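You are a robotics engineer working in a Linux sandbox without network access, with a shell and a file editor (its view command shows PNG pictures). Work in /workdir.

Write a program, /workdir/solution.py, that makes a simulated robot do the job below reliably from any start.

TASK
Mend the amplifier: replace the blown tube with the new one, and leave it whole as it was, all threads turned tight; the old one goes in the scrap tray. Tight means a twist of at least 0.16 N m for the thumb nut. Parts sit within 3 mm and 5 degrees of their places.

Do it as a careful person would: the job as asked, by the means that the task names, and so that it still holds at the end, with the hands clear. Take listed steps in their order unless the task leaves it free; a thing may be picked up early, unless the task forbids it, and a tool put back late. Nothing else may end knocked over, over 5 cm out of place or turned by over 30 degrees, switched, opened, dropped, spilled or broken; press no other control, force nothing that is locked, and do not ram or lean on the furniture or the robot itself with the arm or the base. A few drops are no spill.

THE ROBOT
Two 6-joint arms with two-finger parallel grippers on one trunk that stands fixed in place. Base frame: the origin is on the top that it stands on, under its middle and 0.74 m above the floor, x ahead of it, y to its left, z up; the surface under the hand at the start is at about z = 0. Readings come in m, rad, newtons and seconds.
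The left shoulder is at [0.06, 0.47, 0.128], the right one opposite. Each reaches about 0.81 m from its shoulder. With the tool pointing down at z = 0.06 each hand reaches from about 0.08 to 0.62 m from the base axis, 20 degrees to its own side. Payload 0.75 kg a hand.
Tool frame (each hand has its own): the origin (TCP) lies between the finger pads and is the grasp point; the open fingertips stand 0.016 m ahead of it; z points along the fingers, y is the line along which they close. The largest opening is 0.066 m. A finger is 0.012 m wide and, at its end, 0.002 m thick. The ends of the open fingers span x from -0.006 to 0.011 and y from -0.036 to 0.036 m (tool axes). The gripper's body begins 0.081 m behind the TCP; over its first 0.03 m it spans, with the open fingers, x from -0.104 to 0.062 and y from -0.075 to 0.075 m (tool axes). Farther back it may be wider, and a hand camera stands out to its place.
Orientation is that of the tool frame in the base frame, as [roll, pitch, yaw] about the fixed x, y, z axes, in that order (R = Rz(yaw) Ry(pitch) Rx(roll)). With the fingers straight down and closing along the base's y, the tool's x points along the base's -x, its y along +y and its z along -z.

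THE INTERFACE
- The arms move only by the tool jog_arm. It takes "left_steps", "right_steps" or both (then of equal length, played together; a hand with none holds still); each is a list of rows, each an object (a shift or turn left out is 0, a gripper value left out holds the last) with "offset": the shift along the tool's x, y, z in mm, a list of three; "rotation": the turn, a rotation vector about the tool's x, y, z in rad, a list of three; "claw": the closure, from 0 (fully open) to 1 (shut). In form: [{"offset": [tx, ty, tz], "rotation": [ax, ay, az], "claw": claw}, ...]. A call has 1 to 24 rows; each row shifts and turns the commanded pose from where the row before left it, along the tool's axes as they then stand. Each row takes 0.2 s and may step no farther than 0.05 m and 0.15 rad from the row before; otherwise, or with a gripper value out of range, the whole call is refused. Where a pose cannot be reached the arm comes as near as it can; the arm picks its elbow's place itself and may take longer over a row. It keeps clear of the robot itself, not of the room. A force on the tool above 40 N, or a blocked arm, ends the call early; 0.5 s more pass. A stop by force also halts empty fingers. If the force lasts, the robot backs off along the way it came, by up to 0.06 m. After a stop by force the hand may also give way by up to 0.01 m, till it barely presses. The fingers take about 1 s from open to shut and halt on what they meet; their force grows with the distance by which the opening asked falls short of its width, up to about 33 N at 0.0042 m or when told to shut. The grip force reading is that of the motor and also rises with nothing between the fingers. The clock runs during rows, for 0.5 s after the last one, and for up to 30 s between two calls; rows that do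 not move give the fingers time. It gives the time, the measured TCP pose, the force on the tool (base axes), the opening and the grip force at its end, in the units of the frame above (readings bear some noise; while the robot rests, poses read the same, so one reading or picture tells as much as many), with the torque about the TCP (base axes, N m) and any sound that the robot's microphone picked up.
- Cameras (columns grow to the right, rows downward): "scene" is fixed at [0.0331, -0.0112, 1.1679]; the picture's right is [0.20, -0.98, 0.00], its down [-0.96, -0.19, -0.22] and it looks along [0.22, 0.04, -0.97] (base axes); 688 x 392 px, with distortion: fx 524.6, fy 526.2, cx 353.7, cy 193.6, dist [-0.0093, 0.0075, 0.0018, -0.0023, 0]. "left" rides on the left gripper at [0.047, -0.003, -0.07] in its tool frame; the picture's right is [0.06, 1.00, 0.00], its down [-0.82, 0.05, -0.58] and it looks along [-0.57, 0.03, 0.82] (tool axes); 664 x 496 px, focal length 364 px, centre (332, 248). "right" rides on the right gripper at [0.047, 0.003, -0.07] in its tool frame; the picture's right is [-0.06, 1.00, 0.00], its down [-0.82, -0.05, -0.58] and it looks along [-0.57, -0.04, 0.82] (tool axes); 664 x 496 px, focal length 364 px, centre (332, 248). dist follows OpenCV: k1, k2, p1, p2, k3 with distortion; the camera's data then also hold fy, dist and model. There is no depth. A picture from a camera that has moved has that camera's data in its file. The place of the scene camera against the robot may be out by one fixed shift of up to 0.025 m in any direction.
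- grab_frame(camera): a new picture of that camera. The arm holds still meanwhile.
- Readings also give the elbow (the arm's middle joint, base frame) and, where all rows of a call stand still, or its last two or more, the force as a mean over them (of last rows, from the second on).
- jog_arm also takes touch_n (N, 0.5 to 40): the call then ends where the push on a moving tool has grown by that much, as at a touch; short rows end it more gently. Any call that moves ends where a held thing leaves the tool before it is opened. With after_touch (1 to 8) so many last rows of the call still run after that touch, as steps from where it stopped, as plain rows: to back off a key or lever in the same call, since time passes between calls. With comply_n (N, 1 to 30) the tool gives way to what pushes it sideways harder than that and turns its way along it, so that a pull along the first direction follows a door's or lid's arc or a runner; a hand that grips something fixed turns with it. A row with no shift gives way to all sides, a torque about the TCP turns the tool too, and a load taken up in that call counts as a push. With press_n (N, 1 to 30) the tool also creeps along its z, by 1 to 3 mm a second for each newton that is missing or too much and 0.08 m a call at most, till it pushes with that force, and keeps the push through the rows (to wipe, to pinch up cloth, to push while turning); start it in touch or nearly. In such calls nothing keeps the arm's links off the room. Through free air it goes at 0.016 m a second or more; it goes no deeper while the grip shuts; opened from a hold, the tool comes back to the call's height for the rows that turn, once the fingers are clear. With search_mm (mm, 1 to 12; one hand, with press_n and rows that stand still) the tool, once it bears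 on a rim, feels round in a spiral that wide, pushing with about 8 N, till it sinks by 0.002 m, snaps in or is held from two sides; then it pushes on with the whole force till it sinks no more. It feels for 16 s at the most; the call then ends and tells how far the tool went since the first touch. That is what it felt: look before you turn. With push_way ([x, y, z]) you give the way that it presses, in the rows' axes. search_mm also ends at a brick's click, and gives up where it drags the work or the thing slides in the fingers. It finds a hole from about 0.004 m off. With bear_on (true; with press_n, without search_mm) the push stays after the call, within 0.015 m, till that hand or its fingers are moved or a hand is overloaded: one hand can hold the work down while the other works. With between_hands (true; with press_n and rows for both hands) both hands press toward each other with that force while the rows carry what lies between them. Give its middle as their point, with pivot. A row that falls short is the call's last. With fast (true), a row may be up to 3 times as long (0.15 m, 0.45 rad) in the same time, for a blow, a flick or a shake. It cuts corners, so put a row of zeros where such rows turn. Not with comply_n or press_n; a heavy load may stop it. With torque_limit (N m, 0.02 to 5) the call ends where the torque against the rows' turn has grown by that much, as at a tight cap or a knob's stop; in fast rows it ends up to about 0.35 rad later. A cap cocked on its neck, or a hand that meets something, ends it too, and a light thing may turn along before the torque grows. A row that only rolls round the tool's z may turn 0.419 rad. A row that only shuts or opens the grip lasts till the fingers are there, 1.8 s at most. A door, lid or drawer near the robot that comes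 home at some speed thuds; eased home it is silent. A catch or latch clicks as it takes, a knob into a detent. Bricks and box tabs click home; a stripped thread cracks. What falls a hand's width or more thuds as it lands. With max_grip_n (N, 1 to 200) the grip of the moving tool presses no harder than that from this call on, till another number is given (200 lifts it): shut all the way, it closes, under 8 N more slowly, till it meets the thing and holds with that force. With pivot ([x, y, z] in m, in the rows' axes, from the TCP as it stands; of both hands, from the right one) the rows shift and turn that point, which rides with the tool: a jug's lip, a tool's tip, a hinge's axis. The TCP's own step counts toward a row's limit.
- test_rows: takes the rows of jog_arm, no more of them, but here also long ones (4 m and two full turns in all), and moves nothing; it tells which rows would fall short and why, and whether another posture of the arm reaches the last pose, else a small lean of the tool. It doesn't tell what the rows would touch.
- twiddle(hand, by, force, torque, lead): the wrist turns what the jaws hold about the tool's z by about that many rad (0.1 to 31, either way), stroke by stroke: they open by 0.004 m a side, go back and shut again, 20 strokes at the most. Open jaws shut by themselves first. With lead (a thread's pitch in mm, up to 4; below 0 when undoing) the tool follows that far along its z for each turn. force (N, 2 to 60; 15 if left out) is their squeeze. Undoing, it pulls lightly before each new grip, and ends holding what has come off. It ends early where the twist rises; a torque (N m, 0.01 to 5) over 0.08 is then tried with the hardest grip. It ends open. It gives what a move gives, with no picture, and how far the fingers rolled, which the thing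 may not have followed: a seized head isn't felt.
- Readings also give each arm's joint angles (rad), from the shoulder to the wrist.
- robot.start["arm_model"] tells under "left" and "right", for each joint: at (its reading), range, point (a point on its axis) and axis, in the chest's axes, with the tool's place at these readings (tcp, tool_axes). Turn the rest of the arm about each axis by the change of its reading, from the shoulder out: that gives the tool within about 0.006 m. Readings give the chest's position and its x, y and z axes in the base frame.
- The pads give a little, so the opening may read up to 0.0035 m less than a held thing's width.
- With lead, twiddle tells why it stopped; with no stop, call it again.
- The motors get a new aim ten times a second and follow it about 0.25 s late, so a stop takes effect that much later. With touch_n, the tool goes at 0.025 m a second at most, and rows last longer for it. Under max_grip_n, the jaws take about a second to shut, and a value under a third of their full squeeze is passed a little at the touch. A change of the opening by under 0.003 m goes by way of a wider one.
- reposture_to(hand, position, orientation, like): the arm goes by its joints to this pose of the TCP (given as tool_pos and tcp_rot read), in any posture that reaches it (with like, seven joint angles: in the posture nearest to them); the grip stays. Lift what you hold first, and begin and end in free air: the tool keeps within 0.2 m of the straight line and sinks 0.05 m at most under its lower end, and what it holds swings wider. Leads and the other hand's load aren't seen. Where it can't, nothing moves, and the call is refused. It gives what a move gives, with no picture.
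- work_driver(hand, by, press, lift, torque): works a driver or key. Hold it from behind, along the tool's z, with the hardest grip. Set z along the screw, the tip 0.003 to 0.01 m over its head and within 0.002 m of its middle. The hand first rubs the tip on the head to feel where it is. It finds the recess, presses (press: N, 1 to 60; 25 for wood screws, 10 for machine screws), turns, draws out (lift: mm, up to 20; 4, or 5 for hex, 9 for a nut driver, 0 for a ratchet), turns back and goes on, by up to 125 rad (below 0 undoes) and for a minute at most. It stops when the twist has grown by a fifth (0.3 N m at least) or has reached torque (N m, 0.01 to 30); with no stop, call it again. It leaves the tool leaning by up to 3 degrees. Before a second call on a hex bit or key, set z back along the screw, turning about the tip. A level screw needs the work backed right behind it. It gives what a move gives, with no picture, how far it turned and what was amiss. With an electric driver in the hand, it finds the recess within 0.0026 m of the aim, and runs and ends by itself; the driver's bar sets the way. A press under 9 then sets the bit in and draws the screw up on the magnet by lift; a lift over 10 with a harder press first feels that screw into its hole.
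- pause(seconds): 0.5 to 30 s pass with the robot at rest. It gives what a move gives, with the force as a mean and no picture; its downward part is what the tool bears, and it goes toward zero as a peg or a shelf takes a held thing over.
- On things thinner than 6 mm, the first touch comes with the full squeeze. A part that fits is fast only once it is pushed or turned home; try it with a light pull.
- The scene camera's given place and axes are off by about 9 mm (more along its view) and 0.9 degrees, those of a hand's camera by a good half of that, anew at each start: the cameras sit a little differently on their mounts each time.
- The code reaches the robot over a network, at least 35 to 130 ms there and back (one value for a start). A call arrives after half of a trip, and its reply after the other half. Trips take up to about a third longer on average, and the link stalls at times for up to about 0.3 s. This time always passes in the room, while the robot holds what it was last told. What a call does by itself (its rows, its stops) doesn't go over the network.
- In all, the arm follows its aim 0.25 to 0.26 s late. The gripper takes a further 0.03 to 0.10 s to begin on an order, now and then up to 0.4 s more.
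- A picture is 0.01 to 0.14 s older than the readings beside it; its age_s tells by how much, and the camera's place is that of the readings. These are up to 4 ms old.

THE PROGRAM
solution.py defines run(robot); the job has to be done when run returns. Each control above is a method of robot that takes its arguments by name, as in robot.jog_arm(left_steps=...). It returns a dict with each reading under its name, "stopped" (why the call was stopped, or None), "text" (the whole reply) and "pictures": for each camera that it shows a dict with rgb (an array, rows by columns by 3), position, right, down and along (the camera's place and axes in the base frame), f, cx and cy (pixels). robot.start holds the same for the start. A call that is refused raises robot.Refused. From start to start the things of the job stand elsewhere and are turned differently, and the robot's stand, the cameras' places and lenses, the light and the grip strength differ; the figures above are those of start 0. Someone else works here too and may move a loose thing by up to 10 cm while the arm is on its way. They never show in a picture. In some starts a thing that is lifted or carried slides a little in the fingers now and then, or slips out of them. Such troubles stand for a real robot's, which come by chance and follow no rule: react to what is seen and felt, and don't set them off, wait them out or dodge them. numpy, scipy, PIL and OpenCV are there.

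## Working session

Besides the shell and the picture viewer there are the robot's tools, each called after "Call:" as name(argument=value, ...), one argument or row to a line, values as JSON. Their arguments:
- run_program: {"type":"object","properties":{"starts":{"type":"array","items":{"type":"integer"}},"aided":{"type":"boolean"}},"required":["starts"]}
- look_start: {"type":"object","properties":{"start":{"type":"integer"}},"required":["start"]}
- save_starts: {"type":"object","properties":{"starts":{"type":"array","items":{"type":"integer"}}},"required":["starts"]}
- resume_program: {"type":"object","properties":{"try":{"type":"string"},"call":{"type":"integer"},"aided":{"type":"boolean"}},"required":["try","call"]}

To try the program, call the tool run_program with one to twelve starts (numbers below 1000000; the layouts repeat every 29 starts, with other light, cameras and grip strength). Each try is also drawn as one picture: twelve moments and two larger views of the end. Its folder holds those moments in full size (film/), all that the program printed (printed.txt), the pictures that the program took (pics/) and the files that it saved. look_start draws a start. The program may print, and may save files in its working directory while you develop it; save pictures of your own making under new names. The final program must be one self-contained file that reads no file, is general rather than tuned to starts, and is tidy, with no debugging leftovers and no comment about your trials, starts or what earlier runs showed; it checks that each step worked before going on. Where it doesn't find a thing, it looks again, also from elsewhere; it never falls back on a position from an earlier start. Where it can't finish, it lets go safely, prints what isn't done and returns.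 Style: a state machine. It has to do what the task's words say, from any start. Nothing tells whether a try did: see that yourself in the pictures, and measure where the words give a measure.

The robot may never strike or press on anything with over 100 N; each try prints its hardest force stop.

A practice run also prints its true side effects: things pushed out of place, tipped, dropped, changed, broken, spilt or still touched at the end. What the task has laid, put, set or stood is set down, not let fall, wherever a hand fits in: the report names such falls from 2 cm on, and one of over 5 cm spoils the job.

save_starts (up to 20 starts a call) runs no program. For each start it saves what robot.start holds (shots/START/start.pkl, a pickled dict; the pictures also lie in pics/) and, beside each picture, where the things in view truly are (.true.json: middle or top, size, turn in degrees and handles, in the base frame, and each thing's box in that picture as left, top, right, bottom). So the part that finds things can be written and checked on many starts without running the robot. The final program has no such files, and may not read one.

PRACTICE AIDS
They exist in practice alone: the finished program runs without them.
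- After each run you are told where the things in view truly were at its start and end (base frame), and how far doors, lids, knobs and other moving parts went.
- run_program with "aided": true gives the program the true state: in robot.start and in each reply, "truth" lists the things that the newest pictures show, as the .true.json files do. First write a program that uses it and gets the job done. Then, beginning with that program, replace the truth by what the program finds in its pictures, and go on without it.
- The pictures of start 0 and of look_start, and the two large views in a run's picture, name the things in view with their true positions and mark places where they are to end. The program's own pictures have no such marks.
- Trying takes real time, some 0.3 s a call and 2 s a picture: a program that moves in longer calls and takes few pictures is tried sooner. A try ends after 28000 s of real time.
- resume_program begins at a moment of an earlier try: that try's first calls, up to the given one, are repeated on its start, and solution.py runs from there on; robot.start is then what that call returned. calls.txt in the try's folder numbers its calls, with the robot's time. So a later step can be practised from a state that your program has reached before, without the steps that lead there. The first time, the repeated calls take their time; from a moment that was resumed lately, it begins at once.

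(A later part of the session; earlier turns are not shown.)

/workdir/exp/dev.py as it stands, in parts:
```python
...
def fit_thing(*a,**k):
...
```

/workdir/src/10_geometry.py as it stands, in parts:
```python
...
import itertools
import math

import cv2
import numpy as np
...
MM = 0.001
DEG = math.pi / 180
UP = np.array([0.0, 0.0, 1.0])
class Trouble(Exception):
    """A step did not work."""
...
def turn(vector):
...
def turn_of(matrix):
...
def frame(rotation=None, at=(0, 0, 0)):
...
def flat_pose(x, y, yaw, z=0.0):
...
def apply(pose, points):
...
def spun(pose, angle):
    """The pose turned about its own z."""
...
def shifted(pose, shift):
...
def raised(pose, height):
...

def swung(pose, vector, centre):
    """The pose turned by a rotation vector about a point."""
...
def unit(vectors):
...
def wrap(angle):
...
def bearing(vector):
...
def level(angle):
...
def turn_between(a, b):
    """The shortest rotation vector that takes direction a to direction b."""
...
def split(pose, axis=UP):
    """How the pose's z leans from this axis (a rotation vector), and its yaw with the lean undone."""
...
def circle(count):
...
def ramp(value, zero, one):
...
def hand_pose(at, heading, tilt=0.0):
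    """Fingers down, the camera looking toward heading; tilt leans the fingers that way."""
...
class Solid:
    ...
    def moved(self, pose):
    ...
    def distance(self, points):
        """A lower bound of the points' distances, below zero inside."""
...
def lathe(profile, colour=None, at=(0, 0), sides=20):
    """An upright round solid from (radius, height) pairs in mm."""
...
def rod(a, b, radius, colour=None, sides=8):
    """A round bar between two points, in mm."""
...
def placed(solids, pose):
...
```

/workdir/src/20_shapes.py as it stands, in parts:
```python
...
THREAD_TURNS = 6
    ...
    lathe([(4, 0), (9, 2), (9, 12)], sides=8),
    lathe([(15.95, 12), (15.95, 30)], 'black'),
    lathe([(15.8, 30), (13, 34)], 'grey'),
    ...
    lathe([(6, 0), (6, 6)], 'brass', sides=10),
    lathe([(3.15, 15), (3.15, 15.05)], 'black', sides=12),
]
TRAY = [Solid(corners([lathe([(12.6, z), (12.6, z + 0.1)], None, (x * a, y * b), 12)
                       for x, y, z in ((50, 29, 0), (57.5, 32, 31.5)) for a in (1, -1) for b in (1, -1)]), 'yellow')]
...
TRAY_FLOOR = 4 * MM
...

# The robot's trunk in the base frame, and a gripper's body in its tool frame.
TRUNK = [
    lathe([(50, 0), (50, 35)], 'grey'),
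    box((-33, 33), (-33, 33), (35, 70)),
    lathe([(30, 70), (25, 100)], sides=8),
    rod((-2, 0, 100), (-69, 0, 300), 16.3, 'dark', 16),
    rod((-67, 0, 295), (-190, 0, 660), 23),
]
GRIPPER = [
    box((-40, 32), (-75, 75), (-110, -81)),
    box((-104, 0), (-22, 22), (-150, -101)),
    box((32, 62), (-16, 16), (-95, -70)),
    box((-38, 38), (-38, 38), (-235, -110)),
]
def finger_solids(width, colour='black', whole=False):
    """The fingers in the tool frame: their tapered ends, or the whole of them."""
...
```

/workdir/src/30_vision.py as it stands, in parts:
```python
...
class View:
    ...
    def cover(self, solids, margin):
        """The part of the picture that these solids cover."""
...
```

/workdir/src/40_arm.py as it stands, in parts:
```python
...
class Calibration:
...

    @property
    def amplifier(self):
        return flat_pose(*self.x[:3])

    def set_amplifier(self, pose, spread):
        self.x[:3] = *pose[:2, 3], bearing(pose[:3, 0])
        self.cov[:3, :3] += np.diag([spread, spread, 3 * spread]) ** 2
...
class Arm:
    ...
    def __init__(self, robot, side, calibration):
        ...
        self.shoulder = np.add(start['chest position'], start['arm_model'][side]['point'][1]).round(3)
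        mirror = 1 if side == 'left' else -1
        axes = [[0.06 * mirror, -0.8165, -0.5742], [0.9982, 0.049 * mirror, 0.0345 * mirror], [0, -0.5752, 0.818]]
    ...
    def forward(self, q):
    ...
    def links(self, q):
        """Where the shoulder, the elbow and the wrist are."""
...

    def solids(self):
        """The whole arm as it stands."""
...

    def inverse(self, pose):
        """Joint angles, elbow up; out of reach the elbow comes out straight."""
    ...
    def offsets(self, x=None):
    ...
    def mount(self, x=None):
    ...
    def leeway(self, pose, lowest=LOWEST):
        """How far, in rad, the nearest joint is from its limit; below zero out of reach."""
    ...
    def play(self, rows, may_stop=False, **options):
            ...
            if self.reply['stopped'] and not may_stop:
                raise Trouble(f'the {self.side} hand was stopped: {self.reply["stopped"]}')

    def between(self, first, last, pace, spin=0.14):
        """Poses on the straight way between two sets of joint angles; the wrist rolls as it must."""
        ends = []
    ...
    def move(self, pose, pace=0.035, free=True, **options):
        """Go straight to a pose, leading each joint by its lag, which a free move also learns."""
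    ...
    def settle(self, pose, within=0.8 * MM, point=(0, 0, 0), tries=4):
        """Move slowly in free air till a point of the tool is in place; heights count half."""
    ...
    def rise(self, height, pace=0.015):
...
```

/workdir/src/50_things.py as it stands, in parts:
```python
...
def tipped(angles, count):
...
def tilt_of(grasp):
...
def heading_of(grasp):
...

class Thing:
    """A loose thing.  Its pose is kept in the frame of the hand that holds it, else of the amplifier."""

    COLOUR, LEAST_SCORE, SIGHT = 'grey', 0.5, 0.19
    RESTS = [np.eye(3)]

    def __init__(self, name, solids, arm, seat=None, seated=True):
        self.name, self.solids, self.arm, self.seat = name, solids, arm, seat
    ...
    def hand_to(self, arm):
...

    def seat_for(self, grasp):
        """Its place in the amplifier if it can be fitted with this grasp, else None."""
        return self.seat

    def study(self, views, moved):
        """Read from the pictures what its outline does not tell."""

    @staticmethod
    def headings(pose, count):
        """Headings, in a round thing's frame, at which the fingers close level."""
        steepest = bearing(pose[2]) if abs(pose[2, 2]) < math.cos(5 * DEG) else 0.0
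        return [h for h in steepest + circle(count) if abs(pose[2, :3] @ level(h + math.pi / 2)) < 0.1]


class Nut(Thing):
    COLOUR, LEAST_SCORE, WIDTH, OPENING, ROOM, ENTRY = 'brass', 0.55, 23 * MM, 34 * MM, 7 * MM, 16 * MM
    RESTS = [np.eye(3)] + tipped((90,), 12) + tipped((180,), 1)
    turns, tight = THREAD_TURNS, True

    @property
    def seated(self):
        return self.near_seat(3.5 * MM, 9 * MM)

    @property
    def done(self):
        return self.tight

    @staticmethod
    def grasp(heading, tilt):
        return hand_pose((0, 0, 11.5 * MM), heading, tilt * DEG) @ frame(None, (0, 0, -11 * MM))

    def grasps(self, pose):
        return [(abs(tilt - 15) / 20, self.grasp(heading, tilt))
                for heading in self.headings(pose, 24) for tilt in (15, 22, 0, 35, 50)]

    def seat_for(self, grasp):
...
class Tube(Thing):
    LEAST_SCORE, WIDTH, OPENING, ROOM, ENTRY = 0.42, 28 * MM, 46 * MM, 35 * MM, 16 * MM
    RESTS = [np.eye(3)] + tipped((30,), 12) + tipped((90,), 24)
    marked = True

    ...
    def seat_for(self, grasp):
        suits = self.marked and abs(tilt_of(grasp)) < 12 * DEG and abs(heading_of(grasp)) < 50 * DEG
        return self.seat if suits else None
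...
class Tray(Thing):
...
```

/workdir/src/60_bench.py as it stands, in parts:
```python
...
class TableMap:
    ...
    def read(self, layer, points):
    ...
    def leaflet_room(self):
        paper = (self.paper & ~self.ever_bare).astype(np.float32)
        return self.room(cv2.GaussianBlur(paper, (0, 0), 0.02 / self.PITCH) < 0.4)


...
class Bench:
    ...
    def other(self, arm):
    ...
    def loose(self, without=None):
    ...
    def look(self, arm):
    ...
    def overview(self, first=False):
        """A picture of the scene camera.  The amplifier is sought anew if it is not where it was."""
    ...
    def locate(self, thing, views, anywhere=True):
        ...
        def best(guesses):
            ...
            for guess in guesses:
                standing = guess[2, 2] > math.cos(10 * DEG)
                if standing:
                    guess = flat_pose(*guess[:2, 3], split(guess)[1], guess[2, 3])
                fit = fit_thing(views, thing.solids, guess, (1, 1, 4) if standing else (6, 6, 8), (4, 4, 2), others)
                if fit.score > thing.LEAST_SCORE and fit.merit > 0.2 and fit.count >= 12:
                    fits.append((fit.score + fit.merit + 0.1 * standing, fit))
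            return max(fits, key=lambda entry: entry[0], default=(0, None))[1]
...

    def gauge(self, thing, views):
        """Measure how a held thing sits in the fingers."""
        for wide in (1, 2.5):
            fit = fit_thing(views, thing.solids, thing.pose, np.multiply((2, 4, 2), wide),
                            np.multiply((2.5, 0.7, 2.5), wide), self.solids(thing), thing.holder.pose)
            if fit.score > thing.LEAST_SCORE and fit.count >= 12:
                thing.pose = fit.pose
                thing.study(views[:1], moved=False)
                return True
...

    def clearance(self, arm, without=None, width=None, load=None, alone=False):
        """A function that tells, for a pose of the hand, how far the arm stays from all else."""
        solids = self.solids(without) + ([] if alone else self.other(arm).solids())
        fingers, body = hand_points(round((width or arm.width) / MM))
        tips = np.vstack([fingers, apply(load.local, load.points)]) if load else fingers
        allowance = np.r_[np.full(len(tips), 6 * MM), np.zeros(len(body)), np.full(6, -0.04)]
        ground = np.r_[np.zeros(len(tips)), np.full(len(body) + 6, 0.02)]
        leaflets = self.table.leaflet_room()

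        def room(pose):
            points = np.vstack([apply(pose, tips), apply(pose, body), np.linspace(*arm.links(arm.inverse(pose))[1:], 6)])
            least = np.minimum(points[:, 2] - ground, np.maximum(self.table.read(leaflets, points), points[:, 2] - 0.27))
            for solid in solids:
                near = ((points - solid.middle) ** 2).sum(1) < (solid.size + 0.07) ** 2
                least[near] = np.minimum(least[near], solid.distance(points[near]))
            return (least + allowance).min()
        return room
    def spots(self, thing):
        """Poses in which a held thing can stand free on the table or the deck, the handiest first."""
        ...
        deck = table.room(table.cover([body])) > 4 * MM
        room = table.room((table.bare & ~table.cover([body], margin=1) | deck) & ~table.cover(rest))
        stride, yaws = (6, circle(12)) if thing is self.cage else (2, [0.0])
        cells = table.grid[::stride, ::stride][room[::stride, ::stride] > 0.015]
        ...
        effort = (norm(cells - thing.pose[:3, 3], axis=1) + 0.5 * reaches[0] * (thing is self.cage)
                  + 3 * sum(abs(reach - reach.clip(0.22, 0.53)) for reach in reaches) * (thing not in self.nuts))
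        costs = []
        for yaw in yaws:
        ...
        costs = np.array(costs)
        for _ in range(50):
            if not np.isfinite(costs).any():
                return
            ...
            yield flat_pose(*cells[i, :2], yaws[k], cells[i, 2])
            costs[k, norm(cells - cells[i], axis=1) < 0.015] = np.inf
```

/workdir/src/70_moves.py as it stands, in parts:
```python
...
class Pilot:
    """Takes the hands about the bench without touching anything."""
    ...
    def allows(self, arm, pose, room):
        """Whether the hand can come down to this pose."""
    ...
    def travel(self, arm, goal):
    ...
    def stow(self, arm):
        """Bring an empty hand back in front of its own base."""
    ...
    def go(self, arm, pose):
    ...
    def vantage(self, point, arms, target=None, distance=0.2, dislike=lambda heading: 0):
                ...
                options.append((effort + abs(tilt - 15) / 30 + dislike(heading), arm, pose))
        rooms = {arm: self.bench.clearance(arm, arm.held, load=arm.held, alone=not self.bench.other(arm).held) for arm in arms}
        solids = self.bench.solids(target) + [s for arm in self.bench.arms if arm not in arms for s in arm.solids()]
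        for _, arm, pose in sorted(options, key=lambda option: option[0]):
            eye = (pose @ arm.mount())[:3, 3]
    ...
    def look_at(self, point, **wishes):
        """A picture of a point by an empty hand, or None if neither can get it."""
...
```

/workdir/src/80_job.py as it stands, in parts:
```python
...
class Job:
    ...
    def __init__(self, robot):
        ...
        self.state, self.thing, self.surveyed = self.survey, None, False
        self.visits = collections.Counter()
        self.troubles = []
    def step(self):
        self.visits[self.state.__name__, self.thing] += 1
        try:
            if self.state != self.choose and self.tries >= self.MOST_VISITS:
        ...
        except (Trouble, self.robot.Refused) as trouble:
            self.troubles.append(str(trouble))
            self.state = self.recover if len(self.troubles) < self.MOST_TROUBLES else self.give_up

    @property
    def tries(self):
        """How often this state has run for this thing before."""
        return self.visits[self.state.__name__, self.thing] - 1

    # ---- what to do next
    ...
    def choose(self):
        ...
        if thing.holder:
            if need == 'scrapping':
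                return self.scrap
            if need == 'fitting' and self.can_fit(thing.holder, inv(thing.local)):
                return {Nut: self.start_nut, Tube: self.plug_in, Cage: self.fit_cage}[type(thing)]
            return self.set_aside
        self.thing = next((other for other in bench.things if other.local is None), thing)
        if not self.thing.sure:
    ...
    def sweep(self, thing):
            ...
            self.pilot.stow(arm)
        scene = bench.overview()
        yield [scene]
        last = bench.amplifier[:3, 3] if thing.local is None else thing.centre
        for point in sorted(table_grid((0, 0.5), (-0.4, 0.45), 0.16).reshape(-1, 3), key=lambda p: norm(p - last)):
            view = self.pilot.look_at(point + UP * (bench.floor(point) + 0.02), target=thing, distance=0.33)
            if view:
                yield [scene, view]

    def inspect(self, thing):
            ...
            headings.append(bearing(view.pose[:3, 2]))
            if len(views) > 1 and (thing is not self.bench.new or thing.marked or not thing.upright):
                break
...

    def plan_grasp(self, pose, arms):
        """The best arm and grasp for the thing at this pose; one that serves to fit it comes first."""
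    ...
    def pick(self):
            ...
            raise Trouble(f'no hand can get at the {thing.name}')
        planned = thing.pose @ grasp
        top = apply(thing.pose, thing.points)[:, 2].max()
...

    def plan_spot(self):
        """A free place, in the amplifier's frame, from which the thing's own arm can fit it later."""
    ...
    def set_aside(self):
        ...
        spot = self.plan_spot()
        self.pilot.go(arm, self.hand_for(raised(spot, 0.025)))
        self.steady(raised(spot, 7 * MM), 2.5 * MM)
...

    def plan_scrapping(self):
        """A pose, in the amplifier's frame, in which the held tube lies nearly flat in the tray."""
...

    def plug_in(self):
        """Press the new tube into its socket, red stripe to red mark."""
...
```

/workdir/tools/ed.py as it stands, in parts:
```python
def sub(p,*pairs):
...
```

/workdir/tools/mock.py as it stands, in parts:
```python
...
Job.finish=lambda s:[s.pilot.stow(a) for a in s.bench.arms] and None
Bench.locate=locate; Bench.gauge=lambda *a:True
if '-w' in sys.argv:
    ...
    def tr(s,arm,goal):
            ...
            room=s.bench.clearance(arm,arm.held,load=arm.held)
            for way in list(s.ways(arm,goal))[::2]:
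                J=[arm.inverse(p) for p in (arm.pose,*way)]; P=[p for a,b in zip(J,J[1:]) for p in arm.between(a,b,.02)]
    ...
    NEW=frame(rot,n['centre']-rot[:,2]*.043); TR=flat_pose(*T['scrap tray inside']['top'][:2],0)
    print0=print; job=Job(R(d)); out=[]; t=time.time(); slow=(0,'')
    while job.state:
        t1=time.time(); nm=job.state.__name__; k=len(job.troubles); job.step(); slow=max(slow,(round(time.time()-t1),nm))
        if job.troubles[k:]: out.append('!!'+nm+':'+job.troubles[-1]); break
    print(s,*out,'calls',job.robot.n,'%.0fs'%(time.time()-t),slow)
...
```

View /workdir/view/a.png

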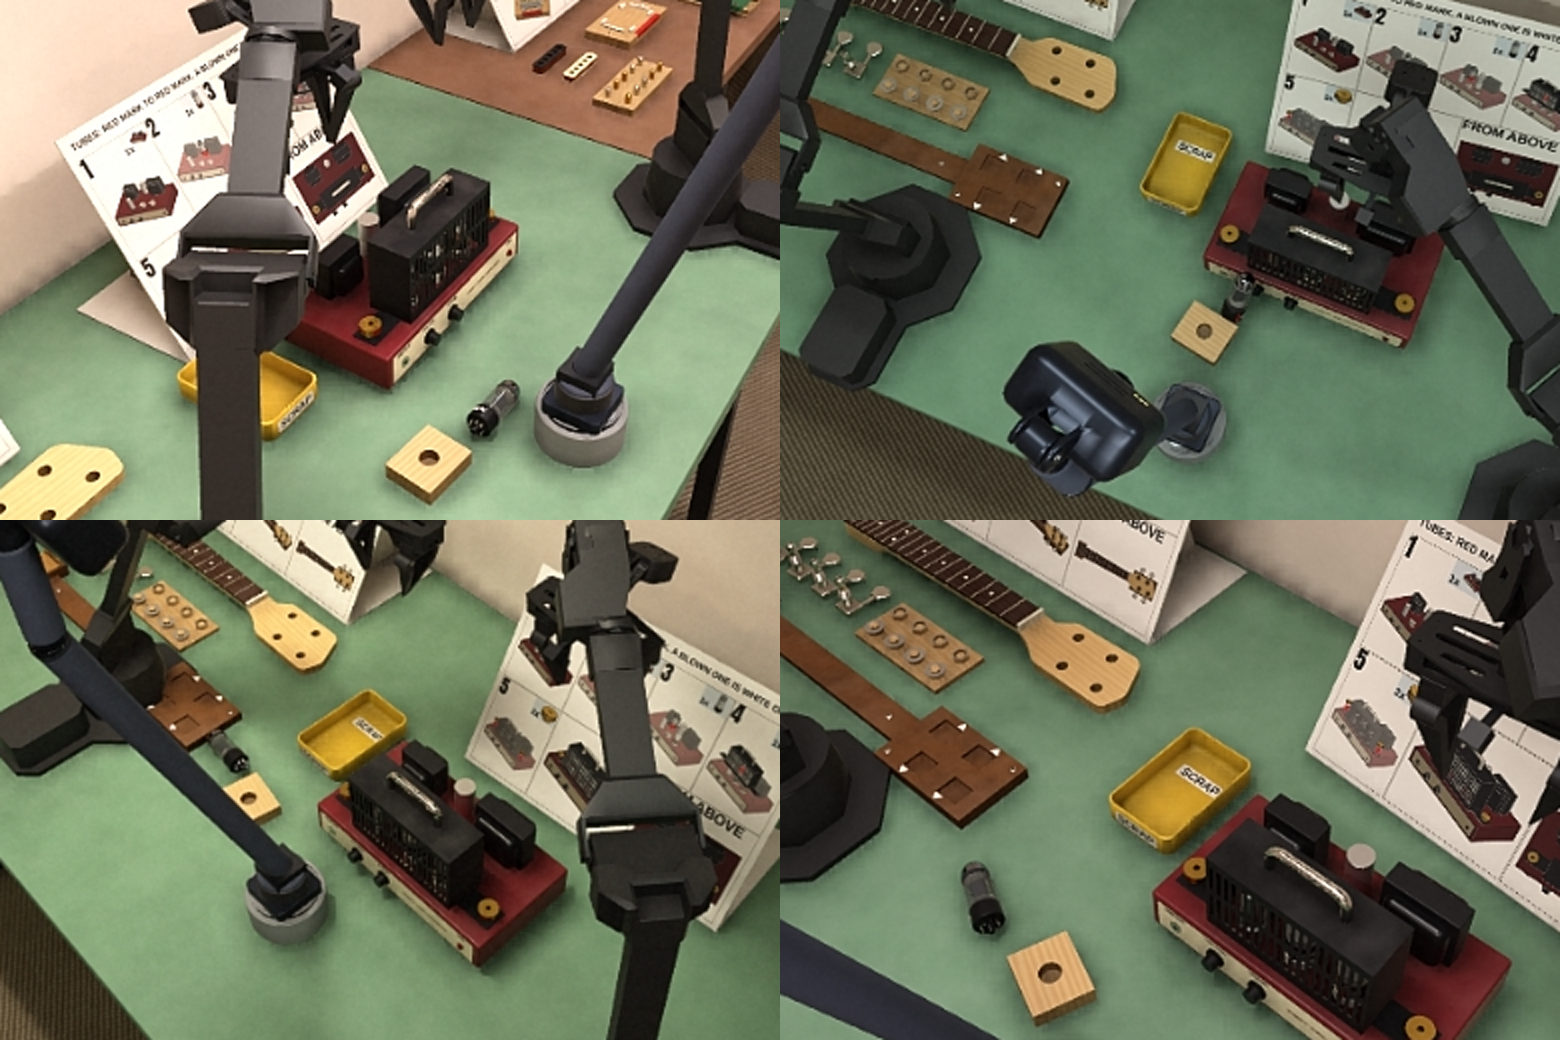

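```bash
cd /workdir && sed -i '/^import matplotlib/,$d' tools/t25.py && cat >> tools/t25.py <<'E'
for nm,j in (('d',1),('q1',2),('q2',3),('q3',4),('q4',5),('q5',6),('q6',7)):
    o=R[np.argsort(R[:,j])]; print(nm,*['%.1f:%d'%(c[:,j].mean(),c[:,0].sum()) for c in np.split(o,10)])
print([(a[0],ps(a[1]),n,t) for k,a,n,t in out if k=='mast' and '0.046' in t])
print([(ps(a[1]),n,t[27:130]) for (k,a,n,t),r in zip([o for o in out if o[0]=='own'],R) if r[0] and r[1]>17])
r=Run('021_start10'); s=[x for x in r.snaps if x[0]>=204][0]; job=r.bench(s[2])[3]; a=job.bench.right
for q in (a.joints,a.aim):
    T=a.forward(q); D=np.array([x.distance(apply(T,P)) for x in TRUNK]); i,j=np.unravel_index(D.argmin(),D.shape); print(s[:2],ps(T),i,D.min()/MM,P[j]/MM)
E
python3 tools/t25.py | tail -n +4
```

```text
d -16.2:14 -3.7:8 3.0:10 8.6:9 13.3:6 16.0:8 19.7:5 23.7:0 26.7:0 29.1:0
q1 -1.8:8 -1.5:3 -1.3:6 -1.1:8 -0.9:7 -0.7:6 -0.5:5 -0.3:6 -0.1:7 0.3:4
q2 -1.0:2 -0.8:2 -0.7:6 -0.6:8 -0.6:7 -0.6:9 -0.5:7 -0.4:8 -0.3:6 -0.2:5
q3 2.5:3 2.6:1 2.6:4 2.6:5 2.7:3 2.7:11 2.7:4 2.7:6 2.8:11 2.9:12
q4 -0.6:5 -0.4:4 -0.2:7 -0.1:8 -0.0:5 0.1:7 0.2:4 0.2:3 0.4:7 0.6:10
q5 0.6:9 0.8:7 0.9:8 0.9:8 1.0:6 1.1:7 1.1:7 1.2:3 1.2:2 1.3:3
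q6 -2.8:5 -2.4:3 -1.9:7 -1.4:11 -0.7:4 0.2:3 1.0:8 1.6:12 2.3:4 2.8:3
[('left', '[31, 54, 75] t19 h-126', 5, "left hand would fall short: row 5 (row 5: the arm would meet the robot's body; short by 0.046 m and 0.0 rad; another posture of the arm reaches the last pose)")]
[('[127, 346, 80] t27 h17', 2, " row 2 (row 2: the arm would meet the robot's body; short by 0.013 m and 0.0 rad; no clear posture reac"), ('[170, 347, 42] t1 h12', 2, " row 2 (row 2: the arm would meet the robot's body; short by 0.008 m and 0.0 rad; no clear posture reac"), ('[163, 366, 75] t7 h-127', 4, " row 4 (row 4: the arm would meet the robot's body; short by 0.015 m and 0.0 rad; no clear posture reac"), ('[151, 363, 92] t1 h44', 2, " row 2 (row 2: the arm would meet the robot's body; short by 0.013 m and 0.0 rad; no clear posture reac"), ('[206, 409, 27] t26 h124', 4, " row 4 (row 4: the arm would meet the robot's body; short by 0.012 m and 0.0 rad; no clear posture reac"), ('[150, 339, 71] t17 h13', 2, " row 2 (row 2: the arm would meet the robot's body; short by 0.005 m and 0.0 rad; no clear posture reac"), ('[159, 367, 94] t19 h23', 2, " row 2 (row 2: the arm would meet the robot's body; short by 0.008 m and 0.0 rad; no clear posture reac")]
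(206, 'recover') [7, 105, 66] t3 h168 3 15.032060392856247 [  9.5  75.  -90.1]
(206, 'recover') [4, 108, 59] t3 h168 3 15.294598671678244 [  9.5  75.  -90.1]
```

```bash
cd /workdir
python3 - <<'E'
exec(open('tools/ed.py').read())
sub('10','''def swung(pose''','''def backed(pose, distance):
    """The pose drawn back along its own z."""
    return shifted(pose, -pose[:3, 2] * distance)


def swung(pose''')
sub('20',"(15.95, 30)], 'black')","(15.95, 30)], 'dark')",
"""    lathe([(3.15, 15), (3.15, 15.05)], 'black', sides=12),
""","""    lathe([(3.15, 15), (3.15, 15.05)], 'black', sides=12),
    lathe([(3.15, -0.05), (3.15, 0)], 'black', sides=12),
""",
"# The robot's trunk in the base frame, and a gripper's body in its tool frame.","# The robot's trunk in the base frame, an arm's foot, and a gripper's body in its tool frame.",
"GRIPPER = [","FOOT = lathe([(110, 0), (50, 150)], sides=8)\nGRIPPER = [")
cut('40','    def solids(self):','    def inverse(','''    def solids(self, pose=None):
        """The whole arm as it stands, or with the hand at a pose."""
        pose = self.pose if pose is None else pose
        shoulder, elbow, wrist = self.links(self.inverse(pose)) / MM
        return (placed(GRIPPER + finger_solids(self.width, None, whole=True), pose)
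                + [self.foot, rod(shoulder, elbow, 55), rod(elbow, wrist, 40)])

    def own_room(self, pose, points):
        """How far points of the hand stay from where the robot, going by its readings, guards itself."""
        q = self.inverse(pose) - self.offsets()
        points, (shoulder, elbow, _) = apply(self.forward(q), points), self.links(q)
        upper = norm(points[:, None] - np.linspace(shoulder, elbow, 9), axis=2).min() - 0.07
        return min(upper, self.foot.distance(points).min() - 0.015, *(s.distance(points).min() for s in TRUNK))

''')
sub('40',"""        mirror = 1 if side""","""        self.foot = FOOT.moved(frame(None, self.shoulder * [1, 1, 0]))
        mirror = 1 if side""",
"""hand was stopped: {self.reply["stopped"]}')
""","""hand was stopped: {self.reply["stopped"]}')
            if any(float(gap) > 4 * MM for gap in re.findall(r'would meet[^;]*; short by ([\\d.]+) m', self.reply['text'])):
                raise Trouble(f'the {self.side} arm would meet the robot')
""")
sub('10',"import math\n","import math\nimport re\n")
# things
sub('50',"""    RESTS = [np.eye(3)]

""","""    RESTS = [np.eye(3)]     # the turns in which it is sought
    TILTS = (0,)            # degrees at which it rests on a flat surface

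""",
"""    def study(self, views, moved):
        \"\"\"Read from""","""    def rest_for(self, grasp):
        \"\"\"How it is put down with this grasp: upright, or on its side.\"\"\"
        tip = np.sign(tilt_of(grasp)) * math.pi / 2 * crosswise(grasp)
        rotation = turn(level(heading_of(grasp) + math.pi / 2) * tip)
        return frame(rotation, -UP * (self.points @ rotation[2]).min())

    def settled(self, pose):
        \"\"\"The pose with the tilt of a flat rest, or None if it is near none.\"\"\"
        lean = turn_between(UP, pose[:3, 2])
        change = min((tilt * DEG - math.acos(np.clip(pose[2, 2], -1, 1)) for tilt in self.TILTS), key=abs)
        return swung(pose, unit(lean) * change, apply(pose, self.middle)) if abs(change) < 10 * DEG else None

    def study(self, views, moved):
        \"\"\"Read from""",
"""class Thing:""","""def crosswise(grasp):
    return grasp[2, 2] > -0.5


def lengthwise(grasp):
    return grasp[2, 2] < -math.cos(10 * DEG)


class Thing:""",
"    RESTS = [np.eye(3)] + tipped((90,), 12) + tipped((180,), 1)\n","    RESTS, TILTS = [np.eye(3)] + tipped((45, 90), 12) + tipped((180,), 1), (0, 45, 90, 180)\n",
"for tilt in (15, 22, 0, 35, 50)]","for tilt in (15, 22, 0, 35, 48, -48, 137, -137)]",
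"0.42, 28 * MM, 46","0.42, 29.5 * MM, 46",
"    RESTS = [np.eye(3)] + tipped((30,), 12) + tipped((90,), 24)\n","    RESTS, TILTS = [np.eye(3)] + tipped((30,), 12) + tipped((92,), 24), (0, 92)\n",
"abs(tilt_of(grasp)) < 12 * DEG and","lengthwise(grasp) and")
cut('50','''    def grasps(self, pose):
        """Grasps on the glass''','    def seat_for(self, grasp):\n        suits','''    @staticmethod
    def by_glass(heading, tilt=0):
        return hand_pose((0, 0, 60 * MM), heading, tilt * DEG) @ frame(None, (-2 * MM, 0, -6 * MM))

    @staticmethod
    def by_base(heading, tilt):
        return hand_pose((0, 0, 21 * MM), heading, tilt * DEG) @ frame(None, (-4 * MM, 0, -5 * MM))

    def grasps(self, pose):
        """The best grasp is along the glass, with the camera on the stripe's side."""
        found = []
        for heading in self.headings(pose, 24):
            found.append((1.5 * abs(wrap(heading)), self.by_glass(heading)))
            for sign in (1, -1):
                found += [(6 + abs(tilt - 90) / 30, self.by_base(heading, sign * tilt)) for tilt in (90, 80, 105, 120)]
                found += [(9 + tilt / 40, self.by_glass(heading, sign * tilt)) for tilt in (18, 30, 45)]
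        return found

    def second_grasps(self):
        """Grasps on the end that the holding hand leaves free, the best first."""
        if crosswise(inv(self.local)):
            return [self.by_glass(heading) for heading in sorted(circle(18), key=abs)]
        return [self.by_base(heading, tilt) for heading in sorted(circle(8), key=abs) for tilt in (-90, 90)]

''')
# bench
sub('60',"""        paper = (self.paper & ~self.ever_bare).astype(np.float32)
        return self.room(cv2.GaussianBlur(paper, (0, 0), 0.02 / self.PITCH) < 0.4)
""","""        paper = cv2.GaussianBlur((self.paper & ~self.ever_bare).astype(np.float32), (0, 0), 0.02 / self.PITCH) > 0.4
        _, patch, stats, _ = cv2.connectedComponentsWithStats(paper.astype(np.uint8))
        return self.room(~paper | (stats[patch, 4] < (0.08 / self.PITCH) ** 2))
""",
"""                standing = guess[2, 2] > math.cos(10 * DEG)
                if standing:
                    guess = flat_pose(*guess[:2, 3], split(guess)[1], guess[2, 3])
                fit = fit_thing(views, thing.solids, guess, (1, 1, 4) if standing else (6, 6, 8), (4, 4, 2), others)
""","""                flat = thing.settled(guess)
                start, turns = (guess, (6, 6, 8)) if flat is None else (flat, (1, 1, 6))
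                fit = fit_thing(views, thing.solids, start, turns, (4, 4, 2), others)
""","0.1 * standing, fit","0.1 * (start[2, 2] > 0.99), fit",
"""    def gauge(self, thing, views):
        \"\"\"Measure how a held thing sits in the fingers.\"\"\"
""","""    def gauge(self, thing, views, shifts=(2.5, 0.7, 2.5)):
        \"\"\"Measure how a held thing sits in the fingers; it may be off by shifts, in mm along their axes.\"\"\"
""","np.multiply((2.5, 0.7, 2.5), wide)","np.multiply(shifts, wide)",
"thing.study(views[:1], moved=False)","thing.study(views, moved=False)",
"""        ground = np.r_[np.zeros(len(tips)), np.full(len(body) + 6, 0.02)]
        leaflets = self.table.leaflet_room()
""","""        clutter = np.r_[np.zeros(len(tips)), np.full(len(body) + 6, 0.024)]
        hand, table, leaflets = np.vstack([fingers, body]), self.table, self.table.leaflet_room()
""",
"""            least = np.minimum(points[:, 2] - ground, np.maximum(self.table.read(leaflets, points), points[:, 2] - 0.27))
""","""            least = np.minimum(points[:, 2] - clutter * ~table.read(table.ever_bare, points),
                               np.maximum(table.read(leaflets, points), points[:, 2] - 0.27))
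""",
"return (least + allowance).min()","return min((least + allowance).min(), arm.own_room(pose, hand))",
"""                  + 3 * sum(abs(reach - reach.clip(0.22, 0.53)) for reach in reaches) * (thing not in self.nuts))
""","""                  + 3 * sum(abs(reach - reach.clip(0.24, 0.53)) for reach in reaches)
                  + 0.2 * ramp(norm(cells, axis=1), 0.15, 0.09))
""",
"        for _ in range(50):\n","        for apart in np.linspace(0.012, 0.06, 50):\n","axis=1) < 0.015] = np.inf","axis=1) < apart] = np.inf")
# job
sub('80',"self.visits = collections.Counter()","self.visits, self.setbacks = collections.Counter(), collections.Counter()",
"        self.visits[self.state.__name__, self.thing] += 1\n","        self.visits[self.task] += 1\n",
"""            self.troubles.append(str(trouble))
""","""            self.troubles.append(str(trouble))
            self.setbacks[self.task] += 1
""",
"""    @property
    def tries(self):""","""    @property
    def task(self):
        return self.state.__name__, self.thing

    @property
    def tries(self):""",
"""        return self.visits[self.state.__name__, self.thing] - 1
""","""        return self.visits[self.task] - 1

    def select(self, plans, complaint):
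        \"\"\"The first plan, or a later one if this state has met trouble with this thing before.\"\"\"
        chosen = list(itertools.islice(plans, 1 + 2 * (self.setbacks[self.task] % 4)))
        if not chosen:
            raise Trouble(complaint)
        return chosen[-1]
""",
"""            if need == 'scrapping':
                return self.scrap
            if need == 'fitting' and self.can_fit(thing.holder, inv(thing.local)):
                return {Nut: self.start_nut, Tube: self.plug_in, Cage: self.fit_cage}[type(thing)]
            return self.set_aside
""","""            if need == 'scrapping':
                return self.hand_over if next(self.tray_plans(), None) is None else self.scrap
            if need == 'fitting' and self.can_fit(thing.holder, inv(thing.local)):
                return {Nut: self.start_nut, Tube: self.plug_in, Cage: self.fit_cage}[type(thing)]
            return self.hand_over if thing is bench.new and not lengthwise(thing.local) else self.set_aside
""",
"""        scene = bench.overview()
        yield [scene]
        last = bench.amplifier[:3, 3] if thing.local is None else thing.centre
""","""        last = bench.amplifier[:3, 3] if thing.local is None else thing.centre
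        yield [bench.overview()]
""","yield [scene, view]","yield [view]",
" or thing.marked or not thing.upright):"," or thing.marked):")
cut('80','    def plan_grasp(','        planned = thing.pose @ grasp','''    def grasp_plans(self):
        """Arms and grasps that get at the thing; those that serve to fit it come first."""
        thing, arms, options = self.thing, self.bench.arms, []
        for arm, (cost, grasp) in itertools.product(arms, thing.grasps(thing.pose)):
            turning = norm(turn_of(inv(arm.pose) @ thing.pose @ grasp))
            detour = (arm is thing.arm) == (thing is self.bench.new and crosswise(grasp))
            options.append((cost + 0.3 * turning + 10 * (not self.can_fit(arm, grasp)) + 2 * detour, arm, grasp))
        rooms = {arm: self.bench.clearance(arm, thing, thing.OPENING, beside=[]) for arm in arms}
        for _, arm, grasp in sorted(options, key=lambda option: option[0]):
            if self.pilot.allows(arm, thing.pose @ grasp, rooms[arm]):
                yield arm, grasp

    def pick(self):
        bench, thing = self.bench, self.thing
        if self.setbacks[self.task] and not thing.seated and not self.inspect(thing):
            return self.find
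        arm, grasp = self.select(self.grasp_plans(), f'no hand can get at the {thing.name}')
''')
cut('80','    def plan_spot(','        self.pilot.go(arm, self.hand_for(raised(spot, 0.025)))','''    def spot_plans(self):
        """Free places, in the amplifier's frame, at which the thing's own arm can take it later."""
        bench, thing, arm = self.bench, self.thing, self.thing.holder
        room, later = (bench.clearance(hand, thing, thing.OPENING, beside=[]) for hand in (arm, thing.arm))
        held = inv(thing.local)
        grasps = [grasp for cost, grasp in thing.grasps(np.eye(4)) if cost < 0.5 and self.can_fit(thing.arm, grasp)]

        def suits(pose):
            return self.pilot.allows(arm, pose @ held, room) and (
                crosswise(held) or not grasps or any(self.pilot.allows(thing.arm, pose @ g, later) for g in grasps))

        for spot in bench.spots(thing):
            poses = [spun(spot, yaw) @ thing.rest_for(held) for yaw in circle(1 if thing is bench.cage else 24)]
            poses.sort(key=lambda pose: norm(arm.inverse(pose @ held) - arm.joints))
            yield from (inv(bench.amplifier) @ pose for pose in itertools.islice(filter(suits, poses), 1))

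    def set_aside(self):
        """Stand the held thing on a free spot."""
        arm = self.thing.holder
        self.bench.overview()
        spot = self.select(self.spot_plans(), f'there is no free place for the {self.thing.name}')
''')
cut('80','    def plan_scrapping(','    def plug_in(','''    def meeting_plans(self):
        """Poses of the holding hand, high over the bench, and grasps by which the other can take the tube."""
        bench, tube, giver = self.bench, self.thing, self.thing.holder
        taker, room = bench.other(giver), bench.clearance(giver, tube, tube.OPENING, tube, beside=[])
        ways = np.linspace(0, 0.07, 3)
        options = []
        for x, y, z, way, lean, spin in itertools.product(
                (0.16, 0.22, 0.28), (-0.06, 0, 0.06), (0.2, 0.27), (-0.5, 0, 0.5), (0.55, 0.8, 1.05), circle(12)):
            axis = level(bearing(taker.shoulder - giver.shoulder) + way + math.pi / 2)
            pose = spun(frame(turn(axis * lean * (1 if crosswise(tube.local) else -1)), (x, y, z)), spin) @ inv(tube.local)
            if giver.leeway(pose) > 0.15:
                options.append((3 * z + pose[2, 2] + abs(way) / 2 + abs(lean - 0.8) + abs(x - 0.22) + abs(y), pose))
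        options.sort(key=lambda option: option[0])
        for grasp, (_, pose) in itertools.product(tube.second_grasps(), options):
            retreat, approach = ([backed(end, way) for way in ways] for end in (pose, pose @ tube.local @ grasp))
            if min(*map(giver.leeway, retreat), *map(taker.leeway, approach)) > 0.15 and min(map(room, retreat)) > Pilot.AMPLE:
                near = bench.clearance(taker, tube, tube.OPENING, beside=giver.solids(pose))
                if min(map(near, approach)) > 0.012:
                    yield pose, grasp

    def hand_over(self):
        """Pass the tube to the other hand, which takes it by its other end."""
        bench, tube, giver = self.bench, self.thing, self.thing.holder
        taker = bench.other(giver)
        if not tube.marked:
            tube.local = spun(tube.local, bearing((inv(tube.local) @ giver.mount())[:3, 3]))
        pose, grasp = self.select(self.meeting_plans(), f'the hands cannot pass the {tube.name}')
        self.pilot.go(giver, pose)
        self.gauge()
        taker.open(tube.OPENING)
        self.pilot.travel(taker, backed(tube.pose @ grasp, 0.07))
        for distance in (0.048, 0):
            if not bench.gauge(tube, [bench.look(taker)], shifts=(4, 4, 4)):
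                raise Trouble(f'the {taker.side} camera does not find the {tube.name}')
            taker.settle(backed(tube.pose @ grasp, distance), 1.5 * MM, tries=2)
        taker.grip()
        leaving = giver if abs(taker.width - tube.WIDTH) < 4 * MM else taker
        tube.hand_to(bench.other(leaving))
        leaving.open(tube.OPENING)
        leaving.move(backed(leaving.pose, 0.06), 0.012)
        self.gauge()
        return self.choose

    def tray_plans(self):
        """Poses, in the amplifier's frame, in which the held tube lies nearly flat in the tray."""
        bench, tube, arm = self.bench, self.thing, self.thing.holder
        room, held = bench.clearance(arm, tube, tube.OPENING, tube, beside=[]), inv(tube.local)
        options = []
        for heading, slope, spin in itertools.product(circle(24), range(0, 46, 3), (0, math.pi)):
            pose = spun(flat_pose(0, 0, heading) @ frame(turn([0, (slope - 90) * DEG, 0])), spin - heading_of(held))
            pose = shifted(pose, -apply(pose, tube.middle))
            pose = raised(pose, TRAY_FLOOR - apply(pose, tube.points)[:, 2].min())
            options += [(slope / 10 + abs(math.sin(heading)) + abs(ahead) / 30 + spin / 10,
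                         bench.tray.pose @ shifted(pose, level(heading) * ahead * MM)) for ahead in (0, 10, 20, -10)]
        for _, pose in sorted(options, key=lambda option: option[0]):
            if self.pilot.allows(arm, pose @ held, room):
                yield inv(bench.amplifier) @ pose

    def scrap(self):
        """Lay the blown tube in the tray, while the other hand's camera watches."""
        bench, tube, arm = self.bench, self.thing, self.thing.holder
        scene, complaint = bench.overview(), 'the hand cannot get into the scrap tray'
        for thing in (bench.tray, bench.new):
            bench.locate(thing, [scene], anywhere=thing is bench.tray)
        place, planned = self.select(self.tray_plans(), complaint), bench.tray.centre
        self.pilot.go(arm, self.hand_for(raised(place, 0.06)))
        view = self.pilot.look_at(planned, target=bench.tray, distance=Tray.SIGHT) or bench.overview()
        if not bench.locate(bench.tray, [view]):
            raise Trouble('the scrap tray is not in sight')
        if norm(bench.tray.centre - planned) > 0.015:
            return self.choose
        self.gauge()
        pose = self.hand_for(raised(self.select(self.tray_plans(), complaint), 7 * MM))
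        arm.settle(pose, 3 * MM, tries=2)
        arm.lower(pose, 0.022)
        arm.open(arm.width + 8 * MM)
        arm.rise(0.09)
        self.pilot.stow(bench.other(arm))
        self.pilot.stow(arm)
        tube.sure = bench.locate(tube, [bench.overview()])
        return self.choose

''')
sub('60',"load=None, alone=False):","load=None, beside=None):",
'''how far the arm stays from all else."""''','''how far the arm stays from all else.

        beside are solids that stand in for the other arm.
        """''',
"([] if alone else self.other(arm).solids())","(self.other(arm).solids() if beside is None else beside)")
sub('70',"""        rooms = {arm: self.bench.clearance(arm, arm.held, load=arm.held, alone=not self.bench.other(arm).held) for arm in arms}
        solids = self.bench.solids(target) + [s for arm in self.bench.arms if arm not in arms for s in arm.solids()]
""","""        busy = [solid for arm in self.bench.arms if arm not in arms for solid in arm.solids()]
        rooms = {arm: self.bench.clearance(arm, beside=busy) for arm in arms}
        solids = self.bench.solids(target) + busy
""")
sub('/workdir/tools/mock.py',"Bench.gauge=lambda *a:True","Bench.gauge=lambda *a,**k:True",
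"job=Job(R(d)); out=[]","job=Job(R(d)); out=[]\n    if '-o' in sys.argv:\n        for i in (3,21): job.bench.calibration.x[i:i+6]=rng.normal(0,1.7*DEG,6)\n    0",
"s.ways(arm,goal))","s.ways(arm,goal,lambda p:False))")
E
grep -n "alone\|plan_" src/*; nproc; (python3 tools/mock.py 0 1 2 3 4 5 6 7 8 9 10 11 12 13 > /tmp/m1 2>&1 &  python3 tools/mock.py 14 15 16 17 18 19 20 21 22 23 24 25 26 27 28 > /tmp/m2 2>&1; wait; cat /tmp/m1 /tmp/m2 | sed 's/, /,/g' | cut -c1-260)
```

```text
2
0 >l[301,47,22] t15 h-120 >r[165,-190,124] t0 h90 >r[383,105,45] t63 h0 <r[93,39,66] t0 h71 calls 212 8s (2,'survey')
1 >r[120,-160,124] t0 h90 >r[326,151,51] t54 h15 <r[80,65,66] t0 h-114 calls 210 10s (4,'scrap')
2 >r[120,-160,124] t0 h90 >r[326,151,51] t54 h15 <l[111,226,66] t0 h90 >l[140,57,66] t0 h90 <r[140,57,66] t0 h90 calls 223 10s (3,'scrap')
3 >r[45,-205,124] t0 h120 >r[274,105,47] t60 h0 <r[69,-143,66] t18 h-130 <l[223,-9,215] t52 h78 <r[220,-46,247] t46 h90 calls 228 10s (3,'scrap')
4 >r[135,-175,124] t0 h90 >r[326,151,51] t54 h15 <l[91,56,18] t47 h90 <r[224,10,214] t69 h-64 <l[220,46,247] t46 h-90 >l[149,28,66] t0 h-120 <r[149,28,66] t0 h-120 calls 242 11s (3,'scrap')
5 >l[196,-37,22] t15 h-105 >r[120,-175,124] t0 h90 >r[384,7,45] t63 h-15 <r[29,-109,66] t0 h-151 calls 213 10s (4,'scrap')
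6 >r[120,-160,124] t0 h90 >r[326,151,51] t54 h15 <l[116,265,66] t0 h-58 >l[141,53,66] t0 h-60 <r[141,53,66] t0 h-60 calls 223 10s (3,'scrap')
7 >r[120,-160,124] t0 h90 >r[333,105,45] t63 h0 <l[299,205,66] t0 h85 >l[146,27,66] t0 h60 <r[146,27,66] t0 h60 calls 225 10s (3,'survey')
8 >r[105,-175,124] t0 h90 >r[326,151,51] t54 h15 <r[191,4,59] t15 h-0 <l[222,-9,215] t52 h78 <r[220,-46,247] t46 h90 calls 227 10s (3,'scrap')
9 >r[0,-190,124] t0 h120 >r[226,151,51] t54 h15 <l[138,236,66] t0 h-66 >l[161,13,124] t0 h-75 <r[161,13,124] t0 h-75 calls 227 10s (3,'scrap')
10 >r[-30,-220,124] t0 h60 >r[226,151,51] t54 h15 <l[20,187,66] t0 h-133 >l[13,105,66] t0 h-180 <r[13,105,66] t0 h-180 calls 225 19s (5,'pick')
11 >l[196,-37,22] t15 h-105 >r[180,-220,124] t0 h90 >r[375,5,49] t57 h0 <r[81,-94,66] t0 h138 calls 212 10s (4,'scrap')
12 >r[15,-190,124] t0 h60 >r[275,105,49] t57 h0 <l[9,149,66] t0 h-129 >l[69,68,66] t0 h-105 <r[69,68,66] t0 h-105 calls 225 10s (3,'scrap')
13 >r[45,-190,124] t0 h90 >r[225,55,49] t57 h0 <l[120,189,66] t0 h65 >l[136,-78,124] t0 h60 <r[136,-78,124] t0 h60 calls 227 13s (4,'scrap')
14 >r[105,-220,124] t0 h120 >r[326,151,51] t54 h15 <r[136,-113,66] t0 h-138 calls 211 9s (3,'survey')
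15 >r[120,-175,124] t0 h90 >r[326,151,51] t54 h15 <l[138,221,66] t0 h32 >l[142,56,66] t0 h30 <r[142,56,66] t0 h30 calls 223 10s (3,'scrap')
16 >l[127,-55,22] t15 h-0 >r[-30,-235,124] t0 h60 >r[283,55,45] t63 h-0 <l[131,144,66] t0 h-106 >l[74,103,66] t0 h-120 <r[74,103,66] t0 h-120 calls 227 11s (4,'scrap')
17 >r[-30,-220,124] t0 h60 >r[226,151,51] t54 h15 <l[198,255,66] t0 h69 >l[161,16,124] t0 h45 <r[161,16,124] t0 h45 calls 225 10s (4,'scrap')
18 >r[-15,-190,124] t0 h120 >r[226,151,51] t54 h15 <l[72,248,21] t2 h-160 <r[218,-47,247] t46 h150 calls 219 10s (5,'scrap')
19 >l[294,48,22] t15 h-75 >r[135,-235,124] t0 h120 >r[383,105,45] t63 h0 <r[103,-23,66] t0 h38 calls 210 8s (2,'survey')
20 >l[251,-3,22] t15 h-120 >r[135,-205,124] t0 h90 >r[333,55,45] t63 h-0 <r[86,-23,66] t0 h135 calls 212 10s (3,'survey')
21 >r[120,-175,124] t0 h90 >r[326,151,51] t54 h15 <l[214,267,66] t0 h-15 >l[151,49,66] t0 h-45 <r[151,49,66] t0 h-45 calls 223 10s (3,'scrap')
22 >r[-30,-235,124] t0 h60 >r[226,151,51] t54 h15 <l[95,249,66] t0 h-104 >l[139,13,124] t0 h-105 <r[140,13,124] t0 h-90 calls 224 10s (3,'scrap')
23 >l[177,-29,22] t15 h-15 >r[45,-175,124] t0 h60 >r[334,57,45] t63 h-15 <r[120,33,66] t0 h174 calls 214 9s (3,'scrap')
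24 >r[-30,-220,124] t0 h60 >r[226,151,51] t54 h15 <l[61,228,66] t0 h62 >l[141,17,124] t0 h75 <r[141,17,124] t0 h75 calls 225 10s (3,'scrap')
25 >r[120,-160,124] t0 h90 >r[326,151,51] t54 h15 <l[95,174,66] t0 h-160 >l[138,54,66] t0 h-150 <r[138,54,66] t0 h-150 calls 223 9s (3,'scrap')
26 >l[145,-7,22] t15 h-90 >r[90,-175,124] t0 h90 >r[283,55,45] t63 h-0 <l[285,163,66] t0 h145 >l[74,109,66] t0 h-135 <r[74,108,66] t0 h-120 calls 226 10s (3,'scrap')
27 >r[120,-160,124] t0 h90 >r[326,151,51] t54 h15 <l[87,205,22] t2 h-165 <r[218,-47,247] t46 h150 calls 217 9s (3,'scrap')
28 >r[120,-160,124] t0 h90 >r[326,151,51] t54 h15 <l[37,163,66] t0 h-177 >l[138,54,66] t0 h-165 <r[138,54,66] t0 h-165 calls 223 9s (3,'scrap')
```

```bash
cd /workdir && python3 - <<'E'
exec(open('tools/ed.py').read())
sub('60',"""        room = table.room((table.bare & ~table.cover([body], margin=1) | deck) & ~table.cover(rest))
""","""        taken = table.cover(rest) | table.cover(self.loose(thing), margin=8)
        room = table.room((table.bare & ~table.cover([body], margin=1) | deck) & ~taken)
""","reach.clip(0.24, 0.53)","reach.clip(0.24, thing.REACH)","0.2 * ramp(norm(cells","0.4 * ramp(norm(cells")
sub('50',"COLOUR, LEAST_SCORE, SIGHT = 'grey', 0.5, 0.19","COLOUR, LEAST_SCORE, SIGHT, REACH = 'grey', 0.5, 0.19, 0.53",
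"    turns, tight = THREAD_TURNS, True","    REACH = 0.57\n    turns, tight = THREAD_TURNS, True")
sub('/workdir/tools/mock.py',"{4:90","{4:-96")
E
cat > tools/mock2 <<'E'
#!/bin/bash
cd /workdir; OMP_NUM_THREADS=1 python3 tools/mock.py $(seq 0 13) "$@" > /tmp/m1 2>&1 &  OMP_NUM_THREADS=1 python3 tools/mock.py $(seq 14 28) "$@" > /tmp/m2 2>&1; wait; cat /tmp/m1 /tmp/m2 | sed 's/, /,/g' | cut -c1-300
E
chmod +x tools/mock2; tools/mock2 -o -r | grep -E '!!|LIMIT|Error|^(3|4|8|10|18|27) |,2[0-9][0-9]\] t'
```

```text
3 >r[300,-430,124] t0 h90 >r[274,105,47] t60 h0 <r[67,-142,66] t0 h144 calls 211 9s (3,'scrap')
4 >r[120,-220,124] t0 h120 >r[326,151,51] t54 h15 <l[86,49,21] t12 h-73 <r[221,-49,245] t46 h-70 calls 219 42s (33,'hand_over')
8 >r[120,-220,124] t0 h120 >r[326,151,51] t54 h15 <r[191,4,59] t15 h0 <l[222,-9,215] t52 h78 <r[220,-46,247] t46 h90 calls 229 10s (3,'scrap')
10 >r[-30,-220,124] t0 h60 >r[226,151,51] t54 h15 <l[19,188,66] t0 h166 >l[133,15,124] t0 h-180 <r[133,15,124] t0 h-180 calls 224 11s (3,'scrap')
18 >r[-15,-190,124] t0 h120 >r[226,151,51] t54 h15 <l[83,245,21] t2 h43 <r[218,-48,245] t46 h-150 calls 219 10s (4,'scrap')
27 >r[120,-160,124] t0 h90 >r[326,151,51] t54 h15 <l[86,208,22] t2 h-172 <r[222,-48,245] t46 h-30 calls 217 9s (3,'scrap')
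```

```bash
cd /workdir && python3 - <<'E'
exec(open('tools/ed.py').read())
cut('80',"        ways = np.linspace(0, 0.07, 3)","    def hand_over(",'''
        def way_out(pose):
            return [backed(pose, distance) for distance in (0, 0.035, 0.07)]

        def reaches(arm, pose):
            return all(arm.leeway(step) > 0.15 for step in way_out(pose))

        options = []
        for x, y, z, way, lean, spin in itertools.product(
                (0.16, 0.22, 0.28), (-0.06, 0, 0.06), (0.2, 0.27), (-0.5, 0, 0.5), (0.55, 0.8, 1.05), circle(12)):
            axis = level(bearing(taker.shoulder - giver.shoulder) + way + math.pi / 2)
            pose = spun(frame(turn(axis * lean * (1 if crosswise(tube.local) else -1)), (x, y, z)), spin) @ inv(tube.local)
            if reaches(giver, pose):
                options.append((3 * z + pose[2, 2] + abs(way) / 2 + abs(lean - 0.8) + abs(x - 0.22) + abs(y), pose))
        options.sort(key=lambda option: option[0])
        for grasp in tube.second_grasps():
            poses = (pose for _, pose in options if reaches(taker, pose @ tube.local @ grasp)
                     and min(map(room, way_out(pose))) > Pilot.AMPLE)
            for pose in itertools.islice(poses, 0, 15, 5):
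                near = bench.clearance(taker, tube, tube.OPENING, beside=giver.solids(pose))
                if min(map(near, way_out(pose @ tube.local @ grasp))) > 0.012:
                    yield pose, grasp

''')
E
python3 tools/mock.py 4 8 18 27 | cut -c1-300 && tools/build
```

```text
4 >r[120, -220, 124] t0 h120 >r[326, 151, 51] t54 h15 <l[94, 59, 22] t2 h84 <r[220, -46, 247] t46 h90 calls 219 9s (3, 'scrap')
8 >r[120, -220, 124] t0 h120 >r[326, 151, 51] t54 h15 <r[191, 4, 59] t15 h-0 <l[217, -15, 221] t52 h-78 <r[220, -49, 245] t46 h-90 calls 229 10s (4, 'scrap')
18 >r[-15, -190, 124] t0 h120 >r[226, 151, 51] t54 h15 <l[72, 248, 21] t2 h-160 <r[218, -47, 247] t46 h150 calls 219 10s (4, 'scrap')
27 >r[120, -160, 124] t0 h90 >r[326, 151, 51] t54 h15 <l[87, 205, 22] t2 h-165 <r[218, -47, 247] t46 h150 calls 217 9s (3, 'scrap')
```

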